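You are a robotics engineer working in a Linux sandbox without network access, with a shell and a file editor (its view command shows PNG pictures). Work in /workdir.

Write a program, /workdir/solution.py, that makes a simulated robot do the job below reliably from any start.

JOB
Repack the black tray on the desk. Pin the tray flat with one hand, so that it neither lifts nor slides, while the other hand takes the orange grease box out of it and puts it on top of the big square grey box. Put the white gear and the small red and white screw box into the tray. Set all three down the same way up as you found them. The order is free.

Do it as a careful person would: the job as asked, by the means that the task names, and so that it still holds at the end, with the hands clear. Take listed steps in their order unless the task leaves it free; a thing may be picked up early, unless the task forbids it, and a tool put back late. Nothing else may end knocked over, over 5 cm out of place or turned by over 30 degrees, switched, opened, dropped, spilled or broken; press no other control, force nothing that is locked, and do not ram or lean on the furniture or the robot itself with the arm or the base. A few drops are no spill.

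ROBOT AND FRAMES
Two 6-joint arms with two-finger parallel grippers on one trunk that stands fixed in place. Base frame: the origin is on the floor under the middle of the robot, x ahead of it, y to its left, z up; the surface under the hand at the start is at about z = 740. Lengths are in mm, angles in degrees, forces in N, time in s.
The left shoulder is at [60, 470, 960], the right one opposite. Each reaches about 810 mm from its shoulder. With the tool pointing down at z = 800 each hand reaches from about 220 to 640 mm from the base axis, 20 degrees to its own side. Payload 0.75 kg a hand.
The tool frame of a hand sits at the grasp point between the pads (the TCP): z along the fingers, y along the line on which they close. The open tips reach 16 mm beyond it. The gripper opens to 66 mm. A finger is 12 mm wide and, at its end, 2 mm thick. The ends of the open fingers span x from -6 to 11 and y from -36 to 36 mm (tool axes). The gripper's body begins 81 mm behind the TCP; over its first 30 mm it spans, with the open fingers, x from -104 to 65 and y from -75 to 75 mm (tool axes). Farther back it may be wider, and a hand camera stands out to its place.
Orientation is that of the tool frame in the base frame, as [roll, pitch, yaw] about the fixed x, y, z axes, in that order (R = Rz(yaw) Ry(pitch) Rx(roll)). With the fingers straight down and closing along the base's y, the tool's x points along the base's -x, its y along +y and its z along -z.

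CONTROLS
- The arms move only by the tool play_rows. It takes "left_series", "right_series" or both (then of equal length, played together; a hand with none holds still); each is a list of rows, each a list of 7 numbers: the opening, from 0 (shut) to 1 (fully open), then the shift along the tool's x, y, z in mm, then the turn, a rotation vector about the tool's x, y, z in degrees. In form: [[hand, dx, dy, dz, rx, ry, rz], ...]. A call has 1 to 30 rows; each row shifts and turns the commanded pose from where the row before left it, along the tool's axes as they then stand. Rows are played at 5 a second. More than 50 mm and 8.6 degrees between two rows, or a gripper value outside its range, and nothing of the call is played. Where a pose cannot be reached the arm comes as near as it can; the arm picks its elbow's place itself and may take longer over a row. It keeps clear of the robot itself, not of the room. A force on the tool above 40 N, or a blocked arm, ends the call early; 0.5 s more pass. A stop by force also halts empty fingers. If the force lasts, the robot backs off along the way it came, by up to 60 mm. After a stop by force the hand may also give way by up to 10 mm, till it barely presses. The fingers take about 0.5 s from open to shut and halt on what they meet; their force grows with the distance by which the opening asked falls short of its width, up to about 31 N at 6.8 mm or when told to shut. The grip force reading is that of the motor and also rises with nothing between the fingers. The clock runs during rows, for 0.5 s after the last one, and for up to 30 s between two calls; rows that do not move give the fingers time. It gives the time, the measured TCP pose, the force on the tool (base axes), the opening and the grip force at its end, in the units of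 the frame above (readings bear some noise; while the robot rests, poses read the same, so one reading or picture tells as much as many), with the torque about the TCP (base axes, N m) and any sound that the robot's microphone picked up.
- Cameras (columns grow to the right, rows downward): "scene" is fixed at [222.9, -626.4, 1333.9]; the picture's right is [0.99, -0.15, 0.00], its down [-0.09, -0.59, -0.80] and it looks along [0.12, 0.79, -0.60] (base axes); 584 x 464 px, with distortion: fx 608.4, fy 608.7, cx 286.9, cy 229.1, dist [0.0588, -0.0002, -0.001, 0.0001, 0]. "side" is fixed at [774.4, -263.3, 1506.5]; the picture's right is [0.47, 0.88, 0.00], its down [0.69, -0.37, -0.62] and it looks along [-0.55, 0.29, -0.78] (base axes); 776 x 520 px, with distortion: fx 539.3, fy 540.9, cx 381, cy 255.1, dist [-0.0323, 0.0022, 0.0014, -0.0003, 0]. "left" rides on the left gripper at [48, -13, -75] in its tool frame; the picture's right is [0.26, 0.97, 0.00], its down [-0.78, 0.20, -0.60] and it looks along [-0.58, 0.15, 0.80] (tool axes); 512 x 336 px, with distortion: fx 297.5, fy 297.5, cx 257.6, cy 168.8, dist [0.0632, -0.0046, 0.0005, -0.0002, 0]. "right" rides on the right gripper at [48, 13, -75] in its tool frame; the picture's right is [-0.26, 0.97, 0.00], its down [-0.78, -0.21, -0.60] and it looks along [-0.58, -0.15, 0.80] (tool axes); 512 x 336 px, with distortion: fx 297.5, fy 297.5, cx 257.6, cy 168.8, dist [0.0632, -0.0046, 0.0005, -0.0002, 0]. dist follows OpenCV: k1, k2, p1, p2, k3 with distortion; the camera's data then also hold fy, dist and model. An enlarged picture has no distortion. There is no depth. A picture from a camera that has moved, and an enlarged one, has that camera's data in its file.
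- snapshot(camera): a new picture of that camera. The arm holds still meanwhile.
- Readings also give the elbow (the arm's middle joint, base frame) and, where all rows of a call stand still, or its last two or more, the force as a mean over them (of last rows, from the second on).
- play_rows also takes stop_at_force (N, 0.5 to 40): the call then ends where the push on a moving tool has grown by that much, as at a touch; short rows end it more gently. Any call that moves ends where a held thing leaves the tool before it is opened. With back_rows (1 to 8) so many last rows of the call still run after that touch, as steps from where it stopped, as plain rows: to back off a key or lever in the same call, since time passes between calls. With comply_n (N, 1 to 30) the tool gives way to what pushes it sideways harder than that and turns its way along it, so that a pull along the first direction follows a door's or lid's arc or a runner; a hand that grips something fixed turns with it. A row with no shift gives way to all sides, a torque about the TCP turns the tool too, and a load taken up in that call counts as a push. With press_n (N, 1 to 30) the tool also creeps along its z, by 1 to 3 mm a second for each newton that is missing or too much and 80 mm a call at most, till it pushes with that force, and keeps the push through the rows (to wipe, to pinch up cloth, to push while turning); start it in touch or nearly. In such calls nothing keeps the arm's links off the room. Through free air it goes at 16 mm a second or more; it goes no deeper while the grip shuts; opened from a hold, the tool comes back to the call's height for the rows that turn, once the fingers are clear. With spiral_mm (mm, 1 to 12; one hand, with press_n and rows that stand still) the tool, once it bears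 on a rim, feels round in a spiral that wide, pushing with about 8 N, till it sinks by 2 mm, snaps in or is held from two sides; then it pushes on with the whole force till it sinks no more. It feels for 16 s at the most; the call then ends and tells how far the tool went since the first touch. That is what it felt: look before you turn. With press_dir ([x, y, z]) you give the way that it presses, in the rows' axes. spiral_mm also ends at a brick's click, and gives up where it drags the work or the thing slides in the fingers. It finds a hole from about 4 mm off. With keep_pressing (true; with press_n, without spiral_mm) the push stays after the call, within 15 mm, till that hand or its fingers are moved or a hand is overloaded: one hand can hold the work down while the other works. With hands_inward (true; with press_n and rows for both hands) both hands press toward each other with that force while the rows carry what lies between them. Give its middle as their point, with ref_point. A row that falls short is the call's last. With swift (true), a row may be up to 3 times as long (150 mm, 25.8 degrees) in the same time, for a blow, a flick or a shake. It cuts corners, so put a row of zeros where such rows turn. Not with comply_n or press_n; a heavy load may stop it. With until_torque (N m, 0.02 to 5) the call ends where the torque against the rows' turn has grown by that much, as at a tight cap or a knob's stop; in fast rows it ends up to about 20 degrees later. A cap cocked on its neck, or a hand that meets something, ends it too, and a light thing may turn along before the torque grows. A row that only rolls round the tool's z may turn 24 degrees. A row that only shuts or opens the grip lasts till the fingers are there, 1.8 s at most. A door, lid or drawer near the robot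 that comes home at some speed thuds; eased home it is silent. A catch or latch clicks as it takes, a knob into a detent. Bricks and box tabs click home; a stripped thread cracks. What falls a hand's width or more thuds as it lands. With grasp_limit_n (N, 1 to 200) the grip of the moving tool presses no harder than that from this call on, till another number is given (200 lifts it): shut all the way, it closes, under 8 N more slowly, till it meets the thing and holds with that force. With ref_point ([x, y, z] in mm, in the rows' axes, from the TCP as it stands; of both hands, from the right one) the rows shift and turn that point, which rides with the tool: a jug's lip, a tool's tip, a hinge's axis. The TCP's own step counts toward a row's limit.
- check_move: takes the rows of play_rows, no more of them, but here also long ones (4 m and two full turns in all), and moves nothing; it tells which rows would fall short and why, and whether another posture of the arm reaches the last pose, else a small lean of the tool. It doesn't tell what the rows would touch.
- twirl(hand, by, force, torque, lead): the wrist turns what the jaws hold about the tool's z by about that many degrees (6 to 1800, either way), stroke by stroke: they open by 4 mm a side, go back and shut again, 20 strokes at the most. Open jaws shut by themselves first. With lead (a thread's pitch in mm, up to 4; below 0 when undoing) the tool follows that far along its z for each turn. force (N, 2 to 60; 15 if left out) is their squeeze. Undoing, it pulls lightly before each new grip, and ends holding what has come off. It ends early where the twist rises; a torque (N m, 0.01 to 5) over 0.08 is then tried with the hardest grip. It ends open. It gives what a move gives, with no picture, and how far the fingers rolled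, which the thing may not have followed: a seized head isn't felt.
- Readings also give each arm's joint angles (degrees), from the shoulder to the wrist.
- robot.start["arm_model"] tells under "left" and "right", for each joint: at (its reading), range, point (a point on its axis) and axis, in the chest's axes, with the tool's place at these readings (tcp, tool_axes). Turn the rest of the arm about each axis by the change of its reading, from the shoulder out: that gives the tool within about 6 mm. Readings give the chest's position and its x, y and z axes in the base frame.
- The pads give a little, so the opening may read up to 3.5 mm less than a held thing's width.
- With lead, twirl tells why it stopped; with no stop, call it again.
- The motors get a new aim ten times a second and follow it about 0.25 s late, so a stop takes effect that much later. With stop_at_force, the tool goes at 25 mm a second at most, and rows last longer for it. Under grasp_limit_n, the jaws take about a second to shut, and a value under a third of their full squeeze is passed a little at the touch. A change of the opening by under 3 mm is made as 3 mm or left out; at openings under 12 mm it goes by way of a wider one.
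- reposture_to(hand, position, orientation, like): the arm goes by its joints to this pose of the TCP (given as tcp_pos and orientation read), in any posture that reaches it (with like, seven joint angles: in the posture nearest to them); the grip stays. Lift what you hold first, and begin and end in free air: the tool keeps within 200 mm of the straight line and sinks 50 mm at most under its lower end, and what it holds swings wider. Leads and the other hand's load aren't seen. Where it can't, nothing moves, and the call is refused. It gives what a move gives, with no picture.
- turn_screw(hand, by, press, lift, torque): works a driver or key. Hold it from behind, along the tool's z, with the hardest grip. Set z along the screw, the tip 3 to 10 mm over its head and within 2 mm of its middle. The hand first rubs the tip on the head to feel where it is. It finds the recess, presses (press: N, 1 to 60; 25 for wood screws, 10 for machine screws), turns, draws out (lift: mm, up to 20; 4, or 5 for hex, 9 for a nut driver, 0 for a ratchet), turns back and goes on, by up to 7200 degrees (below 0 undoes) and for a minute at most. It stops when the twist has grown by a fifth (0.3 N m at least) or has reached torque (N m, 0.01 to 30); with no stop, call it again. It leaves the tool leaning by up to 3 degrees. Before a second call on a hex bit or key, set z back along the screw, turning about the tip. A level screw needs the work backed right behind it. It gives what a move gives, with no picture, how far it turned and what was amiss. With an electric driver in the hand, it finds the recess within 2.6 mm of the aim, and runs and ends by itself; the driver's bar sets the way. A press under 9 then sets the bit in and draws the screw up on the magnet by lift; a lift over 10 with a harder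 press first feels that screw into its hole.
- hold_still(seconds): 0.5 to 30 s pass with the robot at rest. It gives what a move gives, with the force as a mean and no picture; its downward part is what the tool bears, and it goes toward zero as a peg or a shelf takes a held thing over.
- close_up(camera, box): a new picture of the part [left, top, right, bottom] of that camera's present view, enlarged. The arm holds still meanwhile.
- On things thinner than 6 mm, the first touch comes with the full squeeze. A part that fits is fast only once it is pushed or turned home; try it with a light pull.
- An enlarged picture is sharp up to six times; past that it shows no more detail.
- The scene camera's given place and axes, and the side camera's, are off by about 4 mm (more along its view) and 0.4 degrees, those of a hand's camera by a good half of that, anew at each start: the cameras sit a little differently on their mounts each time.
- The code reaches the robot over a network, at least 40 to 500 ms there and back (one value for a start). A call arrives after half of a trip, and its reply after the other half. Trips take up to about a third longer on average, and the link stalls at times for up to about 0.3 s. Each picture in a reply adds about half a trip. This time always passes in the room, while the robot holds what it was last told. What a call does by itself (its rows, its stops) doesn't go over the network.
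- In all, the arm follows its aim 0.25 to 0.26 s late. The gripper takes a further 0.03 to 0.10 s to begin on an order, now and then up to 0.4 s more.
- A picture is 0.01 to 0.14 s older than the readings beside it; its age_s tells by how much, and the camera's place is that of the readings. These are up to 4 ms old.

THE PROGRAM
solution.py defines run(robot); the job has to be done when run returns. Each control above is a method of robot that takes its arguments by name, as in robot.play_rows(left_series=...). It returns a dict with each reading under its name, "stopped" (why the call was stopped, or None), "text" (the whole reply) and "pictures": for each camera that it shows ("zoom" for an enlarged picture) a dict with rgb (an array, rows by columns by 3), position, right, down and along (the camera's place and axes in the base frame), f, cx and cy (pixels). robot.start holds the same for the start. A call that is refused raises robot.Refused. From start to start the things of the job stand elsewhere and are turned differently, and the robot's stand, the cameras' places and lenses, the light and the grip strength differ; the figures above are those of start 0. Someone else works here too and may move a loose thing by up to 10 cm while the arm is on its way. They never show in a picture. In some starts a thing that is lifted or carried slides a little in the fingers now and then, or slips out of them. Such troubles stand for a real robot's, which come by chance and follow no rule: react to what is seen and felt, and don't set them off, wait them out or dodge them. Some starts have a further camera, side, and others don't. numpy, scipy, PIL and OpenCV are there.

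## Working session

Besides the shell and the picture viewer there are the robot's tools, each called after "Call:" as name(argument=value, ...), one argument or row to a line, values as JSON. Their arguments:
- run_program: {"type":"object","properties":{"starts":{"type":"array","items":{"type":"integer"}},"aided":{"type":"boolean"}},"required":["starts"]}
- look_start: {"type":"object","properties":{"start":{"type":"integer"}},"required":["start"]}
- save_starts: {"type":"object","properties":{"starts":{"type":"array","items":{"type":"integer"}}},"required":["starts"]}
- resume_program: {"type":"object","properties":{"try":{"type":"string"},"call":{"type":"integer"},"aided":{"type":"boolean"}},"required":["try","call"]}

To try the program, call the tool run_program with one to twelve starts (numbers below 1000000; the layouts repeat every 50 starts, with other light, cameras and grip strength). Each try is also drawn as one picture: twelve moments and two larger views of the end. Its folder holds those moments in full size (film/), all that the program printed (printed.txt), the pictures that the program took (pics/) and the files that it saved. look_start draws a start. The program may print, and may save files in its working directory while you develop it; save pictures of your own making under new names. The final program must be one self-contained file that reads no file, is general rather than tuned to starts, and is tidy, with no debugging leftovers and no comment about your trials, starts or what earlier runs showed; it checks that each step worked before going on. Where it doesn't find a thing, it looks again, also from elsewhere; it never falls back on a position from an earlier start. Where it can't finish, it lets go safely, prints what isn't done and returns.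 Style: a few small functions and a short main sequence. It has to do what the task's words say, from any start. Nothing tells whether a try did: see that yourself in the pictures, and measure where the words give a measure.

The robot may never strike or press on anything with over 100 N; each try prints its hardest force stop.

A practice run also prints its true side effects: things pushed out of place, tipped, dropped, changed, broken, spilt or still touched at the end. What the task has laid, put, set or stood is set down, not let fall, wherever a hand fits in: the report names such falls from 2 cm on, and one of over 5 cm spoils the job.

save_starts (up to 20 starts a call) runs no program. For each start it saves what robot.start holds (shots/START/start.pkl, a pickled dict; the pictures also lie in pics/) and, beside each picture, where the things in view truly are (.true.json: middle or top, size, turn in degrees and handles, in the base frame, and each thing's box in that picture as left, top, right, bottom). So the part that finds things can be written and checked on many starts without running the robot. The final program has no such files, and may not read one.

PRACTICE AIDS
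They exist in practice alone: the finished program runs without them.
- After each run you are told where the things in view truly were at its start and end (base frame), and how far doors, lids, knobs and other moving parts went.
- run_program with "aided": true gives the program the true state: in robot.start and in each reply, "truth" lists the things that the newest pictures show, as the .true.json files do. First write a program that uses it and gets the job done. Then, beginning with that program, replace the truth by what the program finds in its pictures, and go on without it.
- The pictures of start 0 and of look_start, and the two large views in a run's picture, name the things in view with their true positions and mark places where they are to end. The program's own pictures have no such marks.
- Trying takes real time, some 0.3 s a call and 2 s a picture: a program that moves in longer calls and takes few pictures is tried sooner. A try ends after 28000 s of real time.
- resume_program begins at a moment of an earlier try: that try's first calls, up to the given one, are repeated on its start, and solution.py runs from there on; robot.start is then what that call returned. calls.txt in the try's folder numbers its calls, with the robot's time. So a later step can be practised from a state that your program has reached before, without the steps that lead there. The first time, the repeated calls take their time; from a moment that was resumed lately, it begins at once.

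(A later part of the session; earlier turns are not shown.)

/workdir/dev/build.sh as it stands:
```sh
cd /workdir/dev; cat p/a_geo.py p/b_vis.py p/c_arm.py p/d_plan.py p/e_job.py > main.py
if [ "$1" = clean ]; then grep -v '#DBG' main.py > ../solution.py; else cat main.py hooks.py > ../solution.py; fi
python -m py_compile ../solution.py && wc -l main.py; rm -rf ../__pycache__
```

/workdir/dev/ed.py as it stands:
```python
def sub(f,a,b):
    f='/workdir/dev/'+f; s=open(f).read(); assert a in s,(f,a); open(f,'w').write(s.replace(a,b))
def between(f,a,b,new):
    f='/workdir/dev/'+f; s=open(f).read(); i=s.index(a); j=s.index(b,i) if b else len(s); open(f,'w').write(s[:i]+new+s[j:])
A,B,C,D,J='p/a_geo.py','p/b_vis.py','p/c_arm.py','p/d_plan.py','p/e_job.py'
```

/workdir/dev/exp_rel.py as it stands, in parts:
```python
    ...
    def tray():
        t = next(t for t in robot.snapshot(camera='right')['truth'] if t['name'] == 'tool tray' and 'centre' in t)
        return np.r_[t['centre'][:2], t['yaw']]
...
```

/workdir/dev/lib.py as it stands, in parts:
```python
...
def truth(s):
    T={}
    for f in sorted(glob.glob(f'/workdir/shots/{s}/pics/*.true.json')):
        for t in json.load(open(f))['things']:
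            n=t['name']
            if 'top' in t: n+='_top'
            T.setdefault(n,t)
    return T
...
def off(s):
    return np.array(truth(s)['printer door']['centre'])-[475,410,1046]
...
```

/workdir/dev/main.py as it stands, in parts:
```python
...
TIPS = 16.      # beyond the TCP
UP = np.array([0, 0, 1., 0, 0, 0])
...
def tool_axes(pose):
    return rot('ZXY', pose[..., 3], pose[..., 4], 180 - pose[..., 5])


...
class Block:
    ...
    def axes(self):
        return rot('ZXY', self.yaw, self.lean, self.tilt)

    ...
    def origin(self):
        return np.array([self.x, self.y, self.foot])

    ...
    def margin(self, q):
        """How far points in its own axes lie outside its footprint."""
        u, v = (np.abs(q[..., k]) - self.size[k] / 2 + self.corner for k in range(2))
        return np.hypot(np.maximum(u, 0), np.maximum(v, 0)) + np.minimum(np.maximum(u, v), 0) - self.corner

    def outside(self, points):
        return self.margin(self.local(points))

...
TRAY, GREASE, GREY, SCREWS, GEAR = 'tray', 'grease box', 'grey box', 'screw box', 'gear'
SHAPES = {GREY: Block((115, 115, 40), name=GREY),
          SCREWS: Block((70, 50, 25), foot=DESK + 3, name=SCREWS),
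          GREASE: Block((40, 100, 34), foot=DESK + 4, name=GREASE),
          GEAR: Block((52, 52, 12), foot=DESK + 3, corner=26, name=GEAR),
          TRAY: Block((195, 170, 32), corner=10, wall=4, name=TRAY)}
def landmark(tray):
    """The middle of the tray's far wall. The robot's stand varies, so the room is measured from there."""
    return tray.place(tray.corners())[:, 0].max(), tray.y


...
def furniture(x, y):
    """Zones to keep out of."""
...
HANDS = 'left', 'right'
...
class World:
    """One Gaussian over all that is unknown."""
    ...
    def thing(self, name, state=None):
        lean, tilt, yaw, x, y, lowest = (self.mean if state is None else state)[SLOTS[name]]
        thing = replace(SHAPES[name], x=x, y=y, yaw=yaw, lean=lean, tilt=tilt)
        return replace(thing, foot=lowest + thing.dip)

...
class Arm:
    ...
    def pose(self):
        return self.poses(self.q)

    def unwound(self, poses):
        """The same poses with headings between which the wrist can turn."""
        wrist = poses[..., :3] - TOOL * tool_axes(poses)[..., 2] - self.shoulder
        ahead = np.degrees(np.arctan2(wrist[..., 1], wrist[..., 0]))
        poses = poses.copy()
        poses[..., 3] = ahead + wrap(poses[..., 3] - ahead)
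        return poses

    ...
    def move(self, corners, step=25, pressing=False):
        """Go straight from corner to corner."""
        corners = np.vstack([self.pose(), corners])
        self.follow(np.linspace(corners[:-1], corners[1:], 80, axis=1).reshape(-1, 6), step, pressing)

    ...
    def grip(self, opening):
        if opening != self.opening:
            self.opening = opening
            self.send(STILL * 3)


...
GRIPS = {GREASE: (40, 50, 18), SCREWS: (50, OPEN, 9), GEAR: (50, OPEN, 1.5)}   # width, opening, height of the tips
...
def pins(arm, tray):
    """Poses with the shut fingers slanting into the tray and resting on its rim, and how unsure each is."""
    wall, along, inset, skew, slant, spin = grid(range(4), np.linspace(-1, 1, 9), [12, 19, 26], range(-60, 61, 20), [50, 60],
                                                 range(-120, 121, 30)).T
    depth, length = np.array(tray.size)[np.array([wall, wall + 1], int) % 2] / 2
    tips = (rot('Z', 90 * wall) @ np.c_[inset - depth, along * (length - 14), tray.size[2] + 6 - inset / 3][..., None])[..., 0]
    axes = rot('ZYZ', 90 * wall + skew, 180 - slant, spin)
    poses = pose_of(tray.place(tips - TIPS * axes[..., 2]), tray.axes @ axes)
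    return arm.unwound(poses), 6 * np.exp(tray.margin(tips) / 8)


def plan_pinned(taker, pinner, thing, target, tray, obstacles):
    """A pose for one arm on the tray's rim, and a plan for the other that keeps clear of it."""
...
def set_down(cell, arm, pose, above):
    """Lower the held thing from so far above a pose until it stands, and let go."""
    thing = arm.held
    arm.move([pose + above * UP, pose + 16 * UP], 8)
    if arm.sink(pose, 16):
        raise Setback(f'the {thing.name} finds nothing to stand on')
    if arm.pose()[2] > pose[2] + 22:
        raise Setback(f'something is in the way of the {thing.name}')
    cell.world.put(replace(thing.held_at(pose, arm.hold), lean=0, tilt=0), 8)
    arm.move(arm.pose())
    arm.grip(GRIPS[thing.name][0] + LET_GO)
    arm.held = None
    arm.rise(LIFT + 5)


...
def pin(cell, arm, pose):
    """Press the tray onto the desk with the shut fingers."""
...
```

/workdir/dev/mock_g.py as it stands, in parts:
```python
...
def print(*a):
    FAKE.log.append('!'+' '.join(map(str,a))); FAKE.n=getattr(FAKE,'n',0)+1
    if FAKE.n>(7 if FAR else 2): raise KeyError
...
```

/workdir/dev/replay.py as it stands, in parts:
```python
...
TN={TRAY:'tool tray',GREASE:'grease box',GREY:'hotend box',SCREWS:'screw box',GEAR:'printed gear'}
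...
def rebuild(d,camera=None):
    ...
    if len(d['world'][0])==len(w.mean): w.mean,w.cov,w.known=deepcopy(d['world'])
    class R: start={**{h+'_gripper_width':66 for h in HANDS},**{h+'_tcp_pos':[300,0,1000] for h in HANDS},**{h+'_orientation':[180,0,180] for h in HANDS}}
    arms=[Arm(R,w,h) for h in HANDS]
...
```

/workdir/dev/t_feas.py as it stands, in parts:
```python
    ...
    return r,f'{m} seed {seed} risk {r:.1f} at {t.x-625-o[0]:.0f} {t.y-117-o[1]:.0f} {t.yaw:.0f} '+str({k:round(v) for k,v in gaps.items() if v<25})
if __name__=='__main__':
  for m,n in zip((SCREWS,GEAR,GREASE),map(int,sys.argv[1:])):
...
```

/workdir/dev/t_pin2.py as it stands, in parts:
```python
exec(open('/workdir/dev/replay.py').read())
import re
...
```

```bash
cd /workdir/dev; cat > t_pin3.py <<'E'
exec(open('/workdir/dev/replay.py').read())
import lib
from multiprocessing import Pool
TR=[lib.truth(s) for s in range(50)]; OF=[lib.off(s) for s in range(50)]
_pins=pins
def one(a):
    global pins
    s,k=a; w=World()
    T={k_:replace(SHAPES[k_],x=TR[s][n]['centre'][0],y=TR[s][n]['centre'][1],yaw=TR[s][n]['yaw']) for k_,n in TN.items()}
    room=furniture(*landmark(T[TRAY]))
    class R: start={**{h+'_gripper_width':66 for h in HANDS},**{h+'_tcp_pos':[300,0,1000] for h in HANDS},**{h+'_orientation':[180,0,180] for h in HANDS}}
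    arms=[Arm(R,w,h) for h in HANDS]; obs=room+[u for u in T.values() if u.name!=GREASE]; tray=T[TRAY]
    def tipm(p,c=0): return np.max([tray.outside(p[...,:3]+tool_axes(p)@[x,0,TIPS]) for x in (-c,c)],0)
    def pen(p): return 6*np.exp(tipm(p)/8) if k==0 else 10*np.exp(tipm(p,6)/5) if k==1 else 6*np.exp(tipm(p,6)/8)
    def P(arm,tray):
        p,r=_pins(arm,tray)
        return p,pen(p)
    pins=P
    o=plan_pinned(*arms,T[GREASE],T[GREY],tray,obs)
    d=tool_axes(o.pin)[:,2]
    return tipm(o.pin,6),o.risk-pen(o.pin),*(o.pin[:2]-tray.origin[:2]),np.degrees(np.arctan2(d[1],d[0])),np.degrees(np.arcsin(abs(tool_axes(o.pin)[2,0])))
if __name__=='__main__':
    K=[0,1,2]
    R=np.array(Pool(2).map(one,[(s,k) for s in range(50) for k in K])).reshape(50,len(K),6)
    for s in range(50): print(s,' | '.join('%.0f %.1f (%.0f %.0f d%.0f r%.0f)'%tuple(r) for r in R[s]))
    print(R.mean(0)[:,:2])
E
export OMP_NUM_THREADS=1 OPENBLAS_NUM_THREADS=1; time python t_pin3.py
```

```text
0 -16 7.3 (-80 -63 d0 r49) | -12 6.7 (-84 -51 d40 r49) | -12 6.2 (-84 -51 d40 r49)
1 -8 4.0 (-75 -97 d70 r23) | -9 4.2 (-76 -99 d70 r26) | -9 4.1 (-76 -99 d70 r26)
2 -9 2.8 (-86 -88 d20 r60) | -12 3.2 (-84 -72 d40 r49) | -12 3.3 (-84 -72 d40 r49)
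3 -8 3.1 (67 -97 d70 r23) | -8 3.1 (67 -97 d70 r23) | -8 3.1 (67 -97 d70 r23)
4 -10 3.2 (-83 -85 d30 r49) | -10 3.0 (-83 -92 d30 r49) | -10 2.9 (-84 -92 d40 r49)
5 -16 7.8 (-79 -5 d20 r26) | -13 5.2 (-83 -85 d30 r49) | -13 5.1 (-83 -85 d30 r49)
6 -8 3.0 (67 -97 d70 r23) | -8 3.0 (67 -97 d70 r23) | -8 3.0 (67 -97 d70 r23)
7 -8 3.0 (67 -97 d70 r23) | -8 3.0 (67 -97 d70 r23) | -8 3.0 (67 -97 d70 r23)
8 -15 3.9 (-77 12 d40 r0) | -13 3.2 (-83 -85 d30 r49) | -13 3.2 (-83 -85 d30 r49)
9 -13 5.2 (-83 -85 d30 r49) | -12 4.3 (49 -97 d70 r23) | -13 5.5 (-83 -85 d30 r49)
10 -16 3.9 (-79 -67 d20 r49) | -13 3.4 (-83 -85 d30 r49) | -13 3.2 (-83 -85 d30 r49)
11 -11 3.1 (-83 -85 d30 r60) | -13 3.2 (-83 -85 d30 r49) | -13 3.1 (-83 -85 d30 r49)
12 -10 3.4 (-84 -92 d40 r49) | -13 3.8 (-83 -85 d30 r49) | -10 3.3 (-84 -92 d40 r49)
13 -24 4.7 (-41 -82 d69 r0) | -26 4.7 (-41 -82 d69 r23) | -26 4.7 (-41 -82 d69 r23)
14 -8 3.0 (67 -97 d70 r23) | -8 3.0 (67 -97 d70 r23) | -8 3.0 (67 -97 d70 r23)
15 -13 3.1 (-83 -85 d30 r49) | -13 3.1 (-83 -85 d30 r49) | -13 3.1 (-83 -85 d30 r49)
16 -8 3.0 (67 -97 d70 r23) | -8 3.0 (67 -97 d70 r23) | -8 3.0 (67 -97 d70 r23)
17 -11 3.8 (-83 -85 d30 r60) | -10 3.5 (-86 -88 d20 r49) | -10 3.6 (-86 -88 d20 r49)
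18 -7 4.1 (63 -95 d50 r23) | -12 4.3 (49 -97 d70 r23) | -12 4.3 (49 -97 d70 r23)
19 -10 3.1 (-84 -92 d40 r49) | -10 3.1 (-84 -92 d40 r49) | -19 3.9 (-77 -72 d40 r49)
20 -9 3.1 (-76 -99 d70 r60) | -13 3.6 (-76 -92 d70 r60) | -9 3.1 (-76 -99 d70 r60)
21 -9 3.1 (-76 -99 d70 r60) | -13 3.6 (-76 -92 d70 r60) | -13 3.6 (-76 -92 d70 r60)
22 -13 3.4 (-83 -85 d30 r49) | -13 3.1 (-83 -85 d30 r49) | -13 3.1 (-83 -85 d30 r49)
23 -9 3.0 (-86 -67 d20 r60) | -19 4.0 (-77 -72 d40 r49) | -19 4.0 (-77 -72 d40 r49)
24 -9 2.9 (-76 -99 d70 r60) | -13 3.6 (-82 -85 d30 r23) | -13 3.5 (-76 -92 d70 r60)
25 -7 4.0 (63 -95 d50 r23) | -12 4.2 (49 -97 d70 r23) | -12 4.2 (49 -97 d70 r23)
26 -15 3.9 (-77 12 d40 r0) | -13 3.6 (-83 -85 d30 r49) | -13 3.5 (-83 -85 d30 r49)
27 -24 5.3 (-61 -72 d91 r23) | -26 5.4 (-61 -72 d91 r0) | -26 5.6 (-61 -72 d91 r0)
28 -8 2.4 (62 -100 d67 r23) | -13 3.5 (-86 -80 d27 r23) | -13 3.4 (-86 -80 d27 r23)
29 -10 3.3 (-83 -85 d30 r49) | -10 3.0 (-83 -92 d30 r49) | -10 3.1 (-83 -92 d30 r49)
30 -8 2.5 (62 -100 d67 r23) | -13 3.2 (-87 -81 d27 r49) | -10 2.6 (-88 -88 d37 r60)
31 -9 3.3 (-76 -99 d70 r60) | -13 3.9 (-76 -92 d70 r60) | -10 3.2 (-82 -92 d30 r42)
32 -8 4.1 (63 -95 d50 r0) | -12 4.3 (49 -97 d70 r23) | -12 4.3 (49 -97 d70 r23)
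33 -22 2.2 (-5 -70 d69 r23) | -24 2.2 (15 -71 d69 r0) | -24 2.2 (15 -71 d69 r0)
34 -7 4.1 (63 -95 d50 r23) | -12 4.3 (49 -97 d70 r23) | -12 4.3 (49 -97 d70 r23)
35 -13 3.1 (-83 -85 d30 r49) | -13 3.1 (-83 -85 d30 r49) | -13 3.1 (-83 -85 d30 r49)
36 -7 4.0 (-80 -96 d60 r26) | -10 4.2 (-76 -99 d70 r49) | -10 4.2 (-76 -99 d70 r49)
37 -8 4.2 (-75 -97 d70 r23) | -8 4.2 (-75 -97 d70 r23) | -8 4.2 (-75 -97 d70 r23)
38 -10 3.6 (-76 -99 d70 r49) | -13 3.6 (-76 -92 d70 r60) | -13 3.6 (-76 -92 d70 r60)
39 -22 4.4 (-59 -80 d86 r50) | -24 4.7 (-34 -75 d26 r50) | -26 4.6 (-41 -81 d86 r0)
40 -10 3.4 (-84 -92 d40 r49) | -13 3.7 (-83 -85 d30 r49) | -10 3.3 (-84 -92 d40 r49)
41 -9 4.1 (-86 -88 d20 r60) | -13 5.0 (-79 -88 d20 r60) | -9 4.4 (-86 -26 d20 r26)
42 -8 3.0 (67 -97 d70 r23) | -8 3.0 (67 -97 d70 r23) | -8 3.0 (67 -97 d70 r23)
43 -11 3.1 (-83 -85 d30 r60) | -13 3.2 (-83 -85 d30 r49) | -13 3.2 (-83 -85 d30 r49)
44 -8 2.9 (-80 -92 d23 r42) | -16 3.8 (-75 -71 d23 r49) | -16 3.8 (-75 -71 d23 r49)
45 -8 3.2 (67 -97 d70 r23) | -16 4.3 (-79 -26 d20 r26) | -16 4.2 (-79 -26 d20 r26)
46 -10 2.8 (-84 -92 d40 r49) | -11 3.2 (-83 -85 d30 r60) | -13 3.5 (-82 -85 d30 r23)
47 -24 8.5 (-66 -72 d71 r0) | -26 8.5 (-45 -71 d71 r23) | -26 8.5 (-45 -71 d71 r23)
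48 -8 3.0 (67 -97 d70 r23) | -8 3.0 (67 -97 d70 r23) | -8 3.0 (67 -97 d70 r23)
49 -9 2.7 (-86 -88 d20 r49) | -13 3.1 (-83 -85 d30 r49) | -11 3.0 (-83 -85 d30 r60)
[[-11.4   3.7]
 [-13.2   3.8]
 [-13.    3.8]]
real	4m14.922s
user	8m8.975s
sys	0m8.762s
```

```bash
cd /workdir; for r in runs/027_* runs/030_*; do grep -B2 "grip . 0 -> 4[6-9]" $r/log.txt | grep -A1 -B0 " 7[45][0-9] .* P " | grep -v "^--" | tail -2 | cut -c11-120; done | head -36
```

```text
  move l [286 -27 756 -45 0 7] off [0.2 -0.9 1.3 0.1 0.0 0.0] F [-7 19 7] w 65.9 P e70
  move l [286 -28 759 -45 0 7] off [-0.3 1.0 -2.2 0.0 0.1 -0.2] F [1 -4 -7] w 65.9  e70
  move l [343 -26 756 -90 -0 21] off [0.6 -1.1 1.6 -0.3 0.4 0.2] F [-5 7 6] w 66.0 P e76
  move l [344 -27 760 -90 0 21] off [0.5 1.0 -1.7 0.0 0.3 -0.2] F [8 -12 -8] w 66.0  e77
  move l [436 -60 756 -46 -0 28] off [2.7 -2.7 5.7 0.2 -0.2 0.6] F [-8 11 10] w 66.1 P e56
  move l [439 -63 764 -46 -0 29] off [-0.9 0.4 -1.7 -0.4 -0.1 -0.4] F [12 -20 -5] w 66.1  e56
  move l [340 -20 757 -75 0 21] off [0.6 -0.7 3.2 0.1 -0.0 0.1] F [-3 8 9] w 66.0 P e81
  move l [340 -21 762 -75 -0 21] off [-1.2 2.0 -2.1 -0.0 -0.1 -0.7] F [2 -2 -6] w 66.0  e81
  move l [338 -24 756 -60 -0 21] off [1.3 -1.7 4.2 0.1 -0.0 0.4] F [-5 10 8] w 66.0 P e82
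  move l [339 -26 762 -60 -0 21] off [-0.6 -0.1 -1.4 -0.0 0.0 -0.4] F [3 -5 -6] w 66.0  e81
  move l [299 -19 756 -90 -0 7] off [0.7 -1.2 3.4 0.1 0.0 0.3] F [-10 19 6] w 66.0 P e72
  move l [300 -20 762 -90 0 7] off [0.4 -1.5 1.1 -0.3 -0.1 -0.2] F [-4 8 -5] w 66.0  e71
  move l [391 -108 755 -57 -0 35] off [-0.1 -1.6 4.7 0.0 0.1 0.3] F [-12 21 10] w 66.0 P e60
  move l [391 -110 762 -57 0 35] off [-0.3 0.1 -1.9 -0.2 -0.1 -0.2] F [6 -12 -6] w 66.0  e60
  move l [290 -23 756 -120 -0 14] off [1.6 -0.8 4.3 -0.1 0.2 -0.1] F [-2 6 11] w 66.0 P e74
  move l [292 -23 763 -120 0 14] off [-0.9 2.3 -2.0 0.1 -0.6 -0.7] F [-4 9 -4] w 66.0  e74
  move l [371 -113 756 -70 0 28] off [0.2 0.5 2.3 0.2 -0.3 0.0] F [-13 24 8] w 66.0 P e52
  move l [371 -112 760 -69 -0 28] off [0.5 0.1 -2.1 -0.1 0.2 -0.1] F [11 -20 -9] w 66.0  e52
  move l [376 -81 756 -72 -0 28] off [0.4 -0.4 3.6 0.1 0.0 -0.0] F [-4 8 9] w 66.0 P e64
  move l [377 -81 761 -72 0 28] off [-0.1 0.5 -2.0 0.2 -0.3 -0.2] F [3 -2 -6] w 66.0  e64
  move l [289 -26 757 75 0 -14] off [0.5 -0.8 1.2 -0.2 -0.1 -0.1] F [-6 12 6] w 66.0 P e77
  move l [290 -27 760 75 -0 -14] off [-0.2 0.3 -2.1 0.1 0.1 0.1] F [5 -10 -7] w 66.0  e77
  move l [335 -26 758 -120 -0 21] off [0.2 0.9 -0.4 -0.0 0.1 0.1] F [-10 17 7] w 65.9 P e67
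  move l [335 -25 760 -120 0 21] off [-0.1 -0.3 -1.8 0.0 0.1 0.0] F [8 -11 -5] w 65.9  e67
  move l [431 -58 756 -46 0 28] off [1.8 -1.8 2.4 -0.2 0.4 0.4] F [4 -5 8] w 65.7 P e58
  move l [433 -59 760 -46 0 28] off [-1.2 -0.2 -1.7 -0.3 0.4 -0.2] F [4 -4 -5] w 66.0  e58
  move l [291 -22 756 -61 -0 7] off [0.6 0.0 2.4 0.2 0.2 -0.1] F [0 -0 9] w 66.0 P e74
  move l [292 -22 760 -61 0 7] off [-1.2 2.1 -1.6 -0.3 -0.0 -0.8] F [1 -3 -5] w 66.0  e74
  move l [318 -140 759 -57 -0 35] off [-0.7 1.9 -2.3 -0.4 0.3 -0.8] F [-6 15 8] w 66.0 P e60
  move l [317 -138 759 -57 0 34] off [-0.5 0.9 -2.0 -0.1 -0.0 -0.5] F [4 -8 -8] w 66.0  e59
  move l [370 -112 756 -70 -0 28] off [1.1 -1.7 2.5 0.3 0.1 0.5] F [-5 8 7] w 66.1 P e53
  move l [371 -113 761 -70 0 28] off [-0.1 0.7 -2.0 0.5 -0.1 -0.3] F [2 -3 -5] w 66.1  e53
```

```bash
cd /workdir/dev; python - <<'E'
from ed import *
sub(J,"    arm.move(arm.pose())\n    arm.grip(GRIPS","    arm.move(arm.pose() + 3 * (thing.name == GEAR) * UP)     # ease off, the more so if the tips are on the ground\n    arm.grip(GRIPS")
sub(D,"    return arm.unwound(poses), 6 * np.exp(tray.margin(tips) / 8)","    margin = np.maximum(tray.margin(tips + 6 * axes[..., 0]), tray.margin(tips - 6 * axes[..., 0]))      # of the tips' corners\n    return arm.unwound(poses), 10 * np.exp(margin / 5)")
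E
sh build.sh; export OMP_NUM_THREADS=1 OPENBLAS_NUM_THREADS=1; time timeout 560 python t_feas.py 0 0 150; sh build.sh
```

```text
1175 main.py
grease box blocked 0.0 over 8 0.0
1175 main.py
real	4m16.096s
user	8m13.490s
sys	0m5.432s
```

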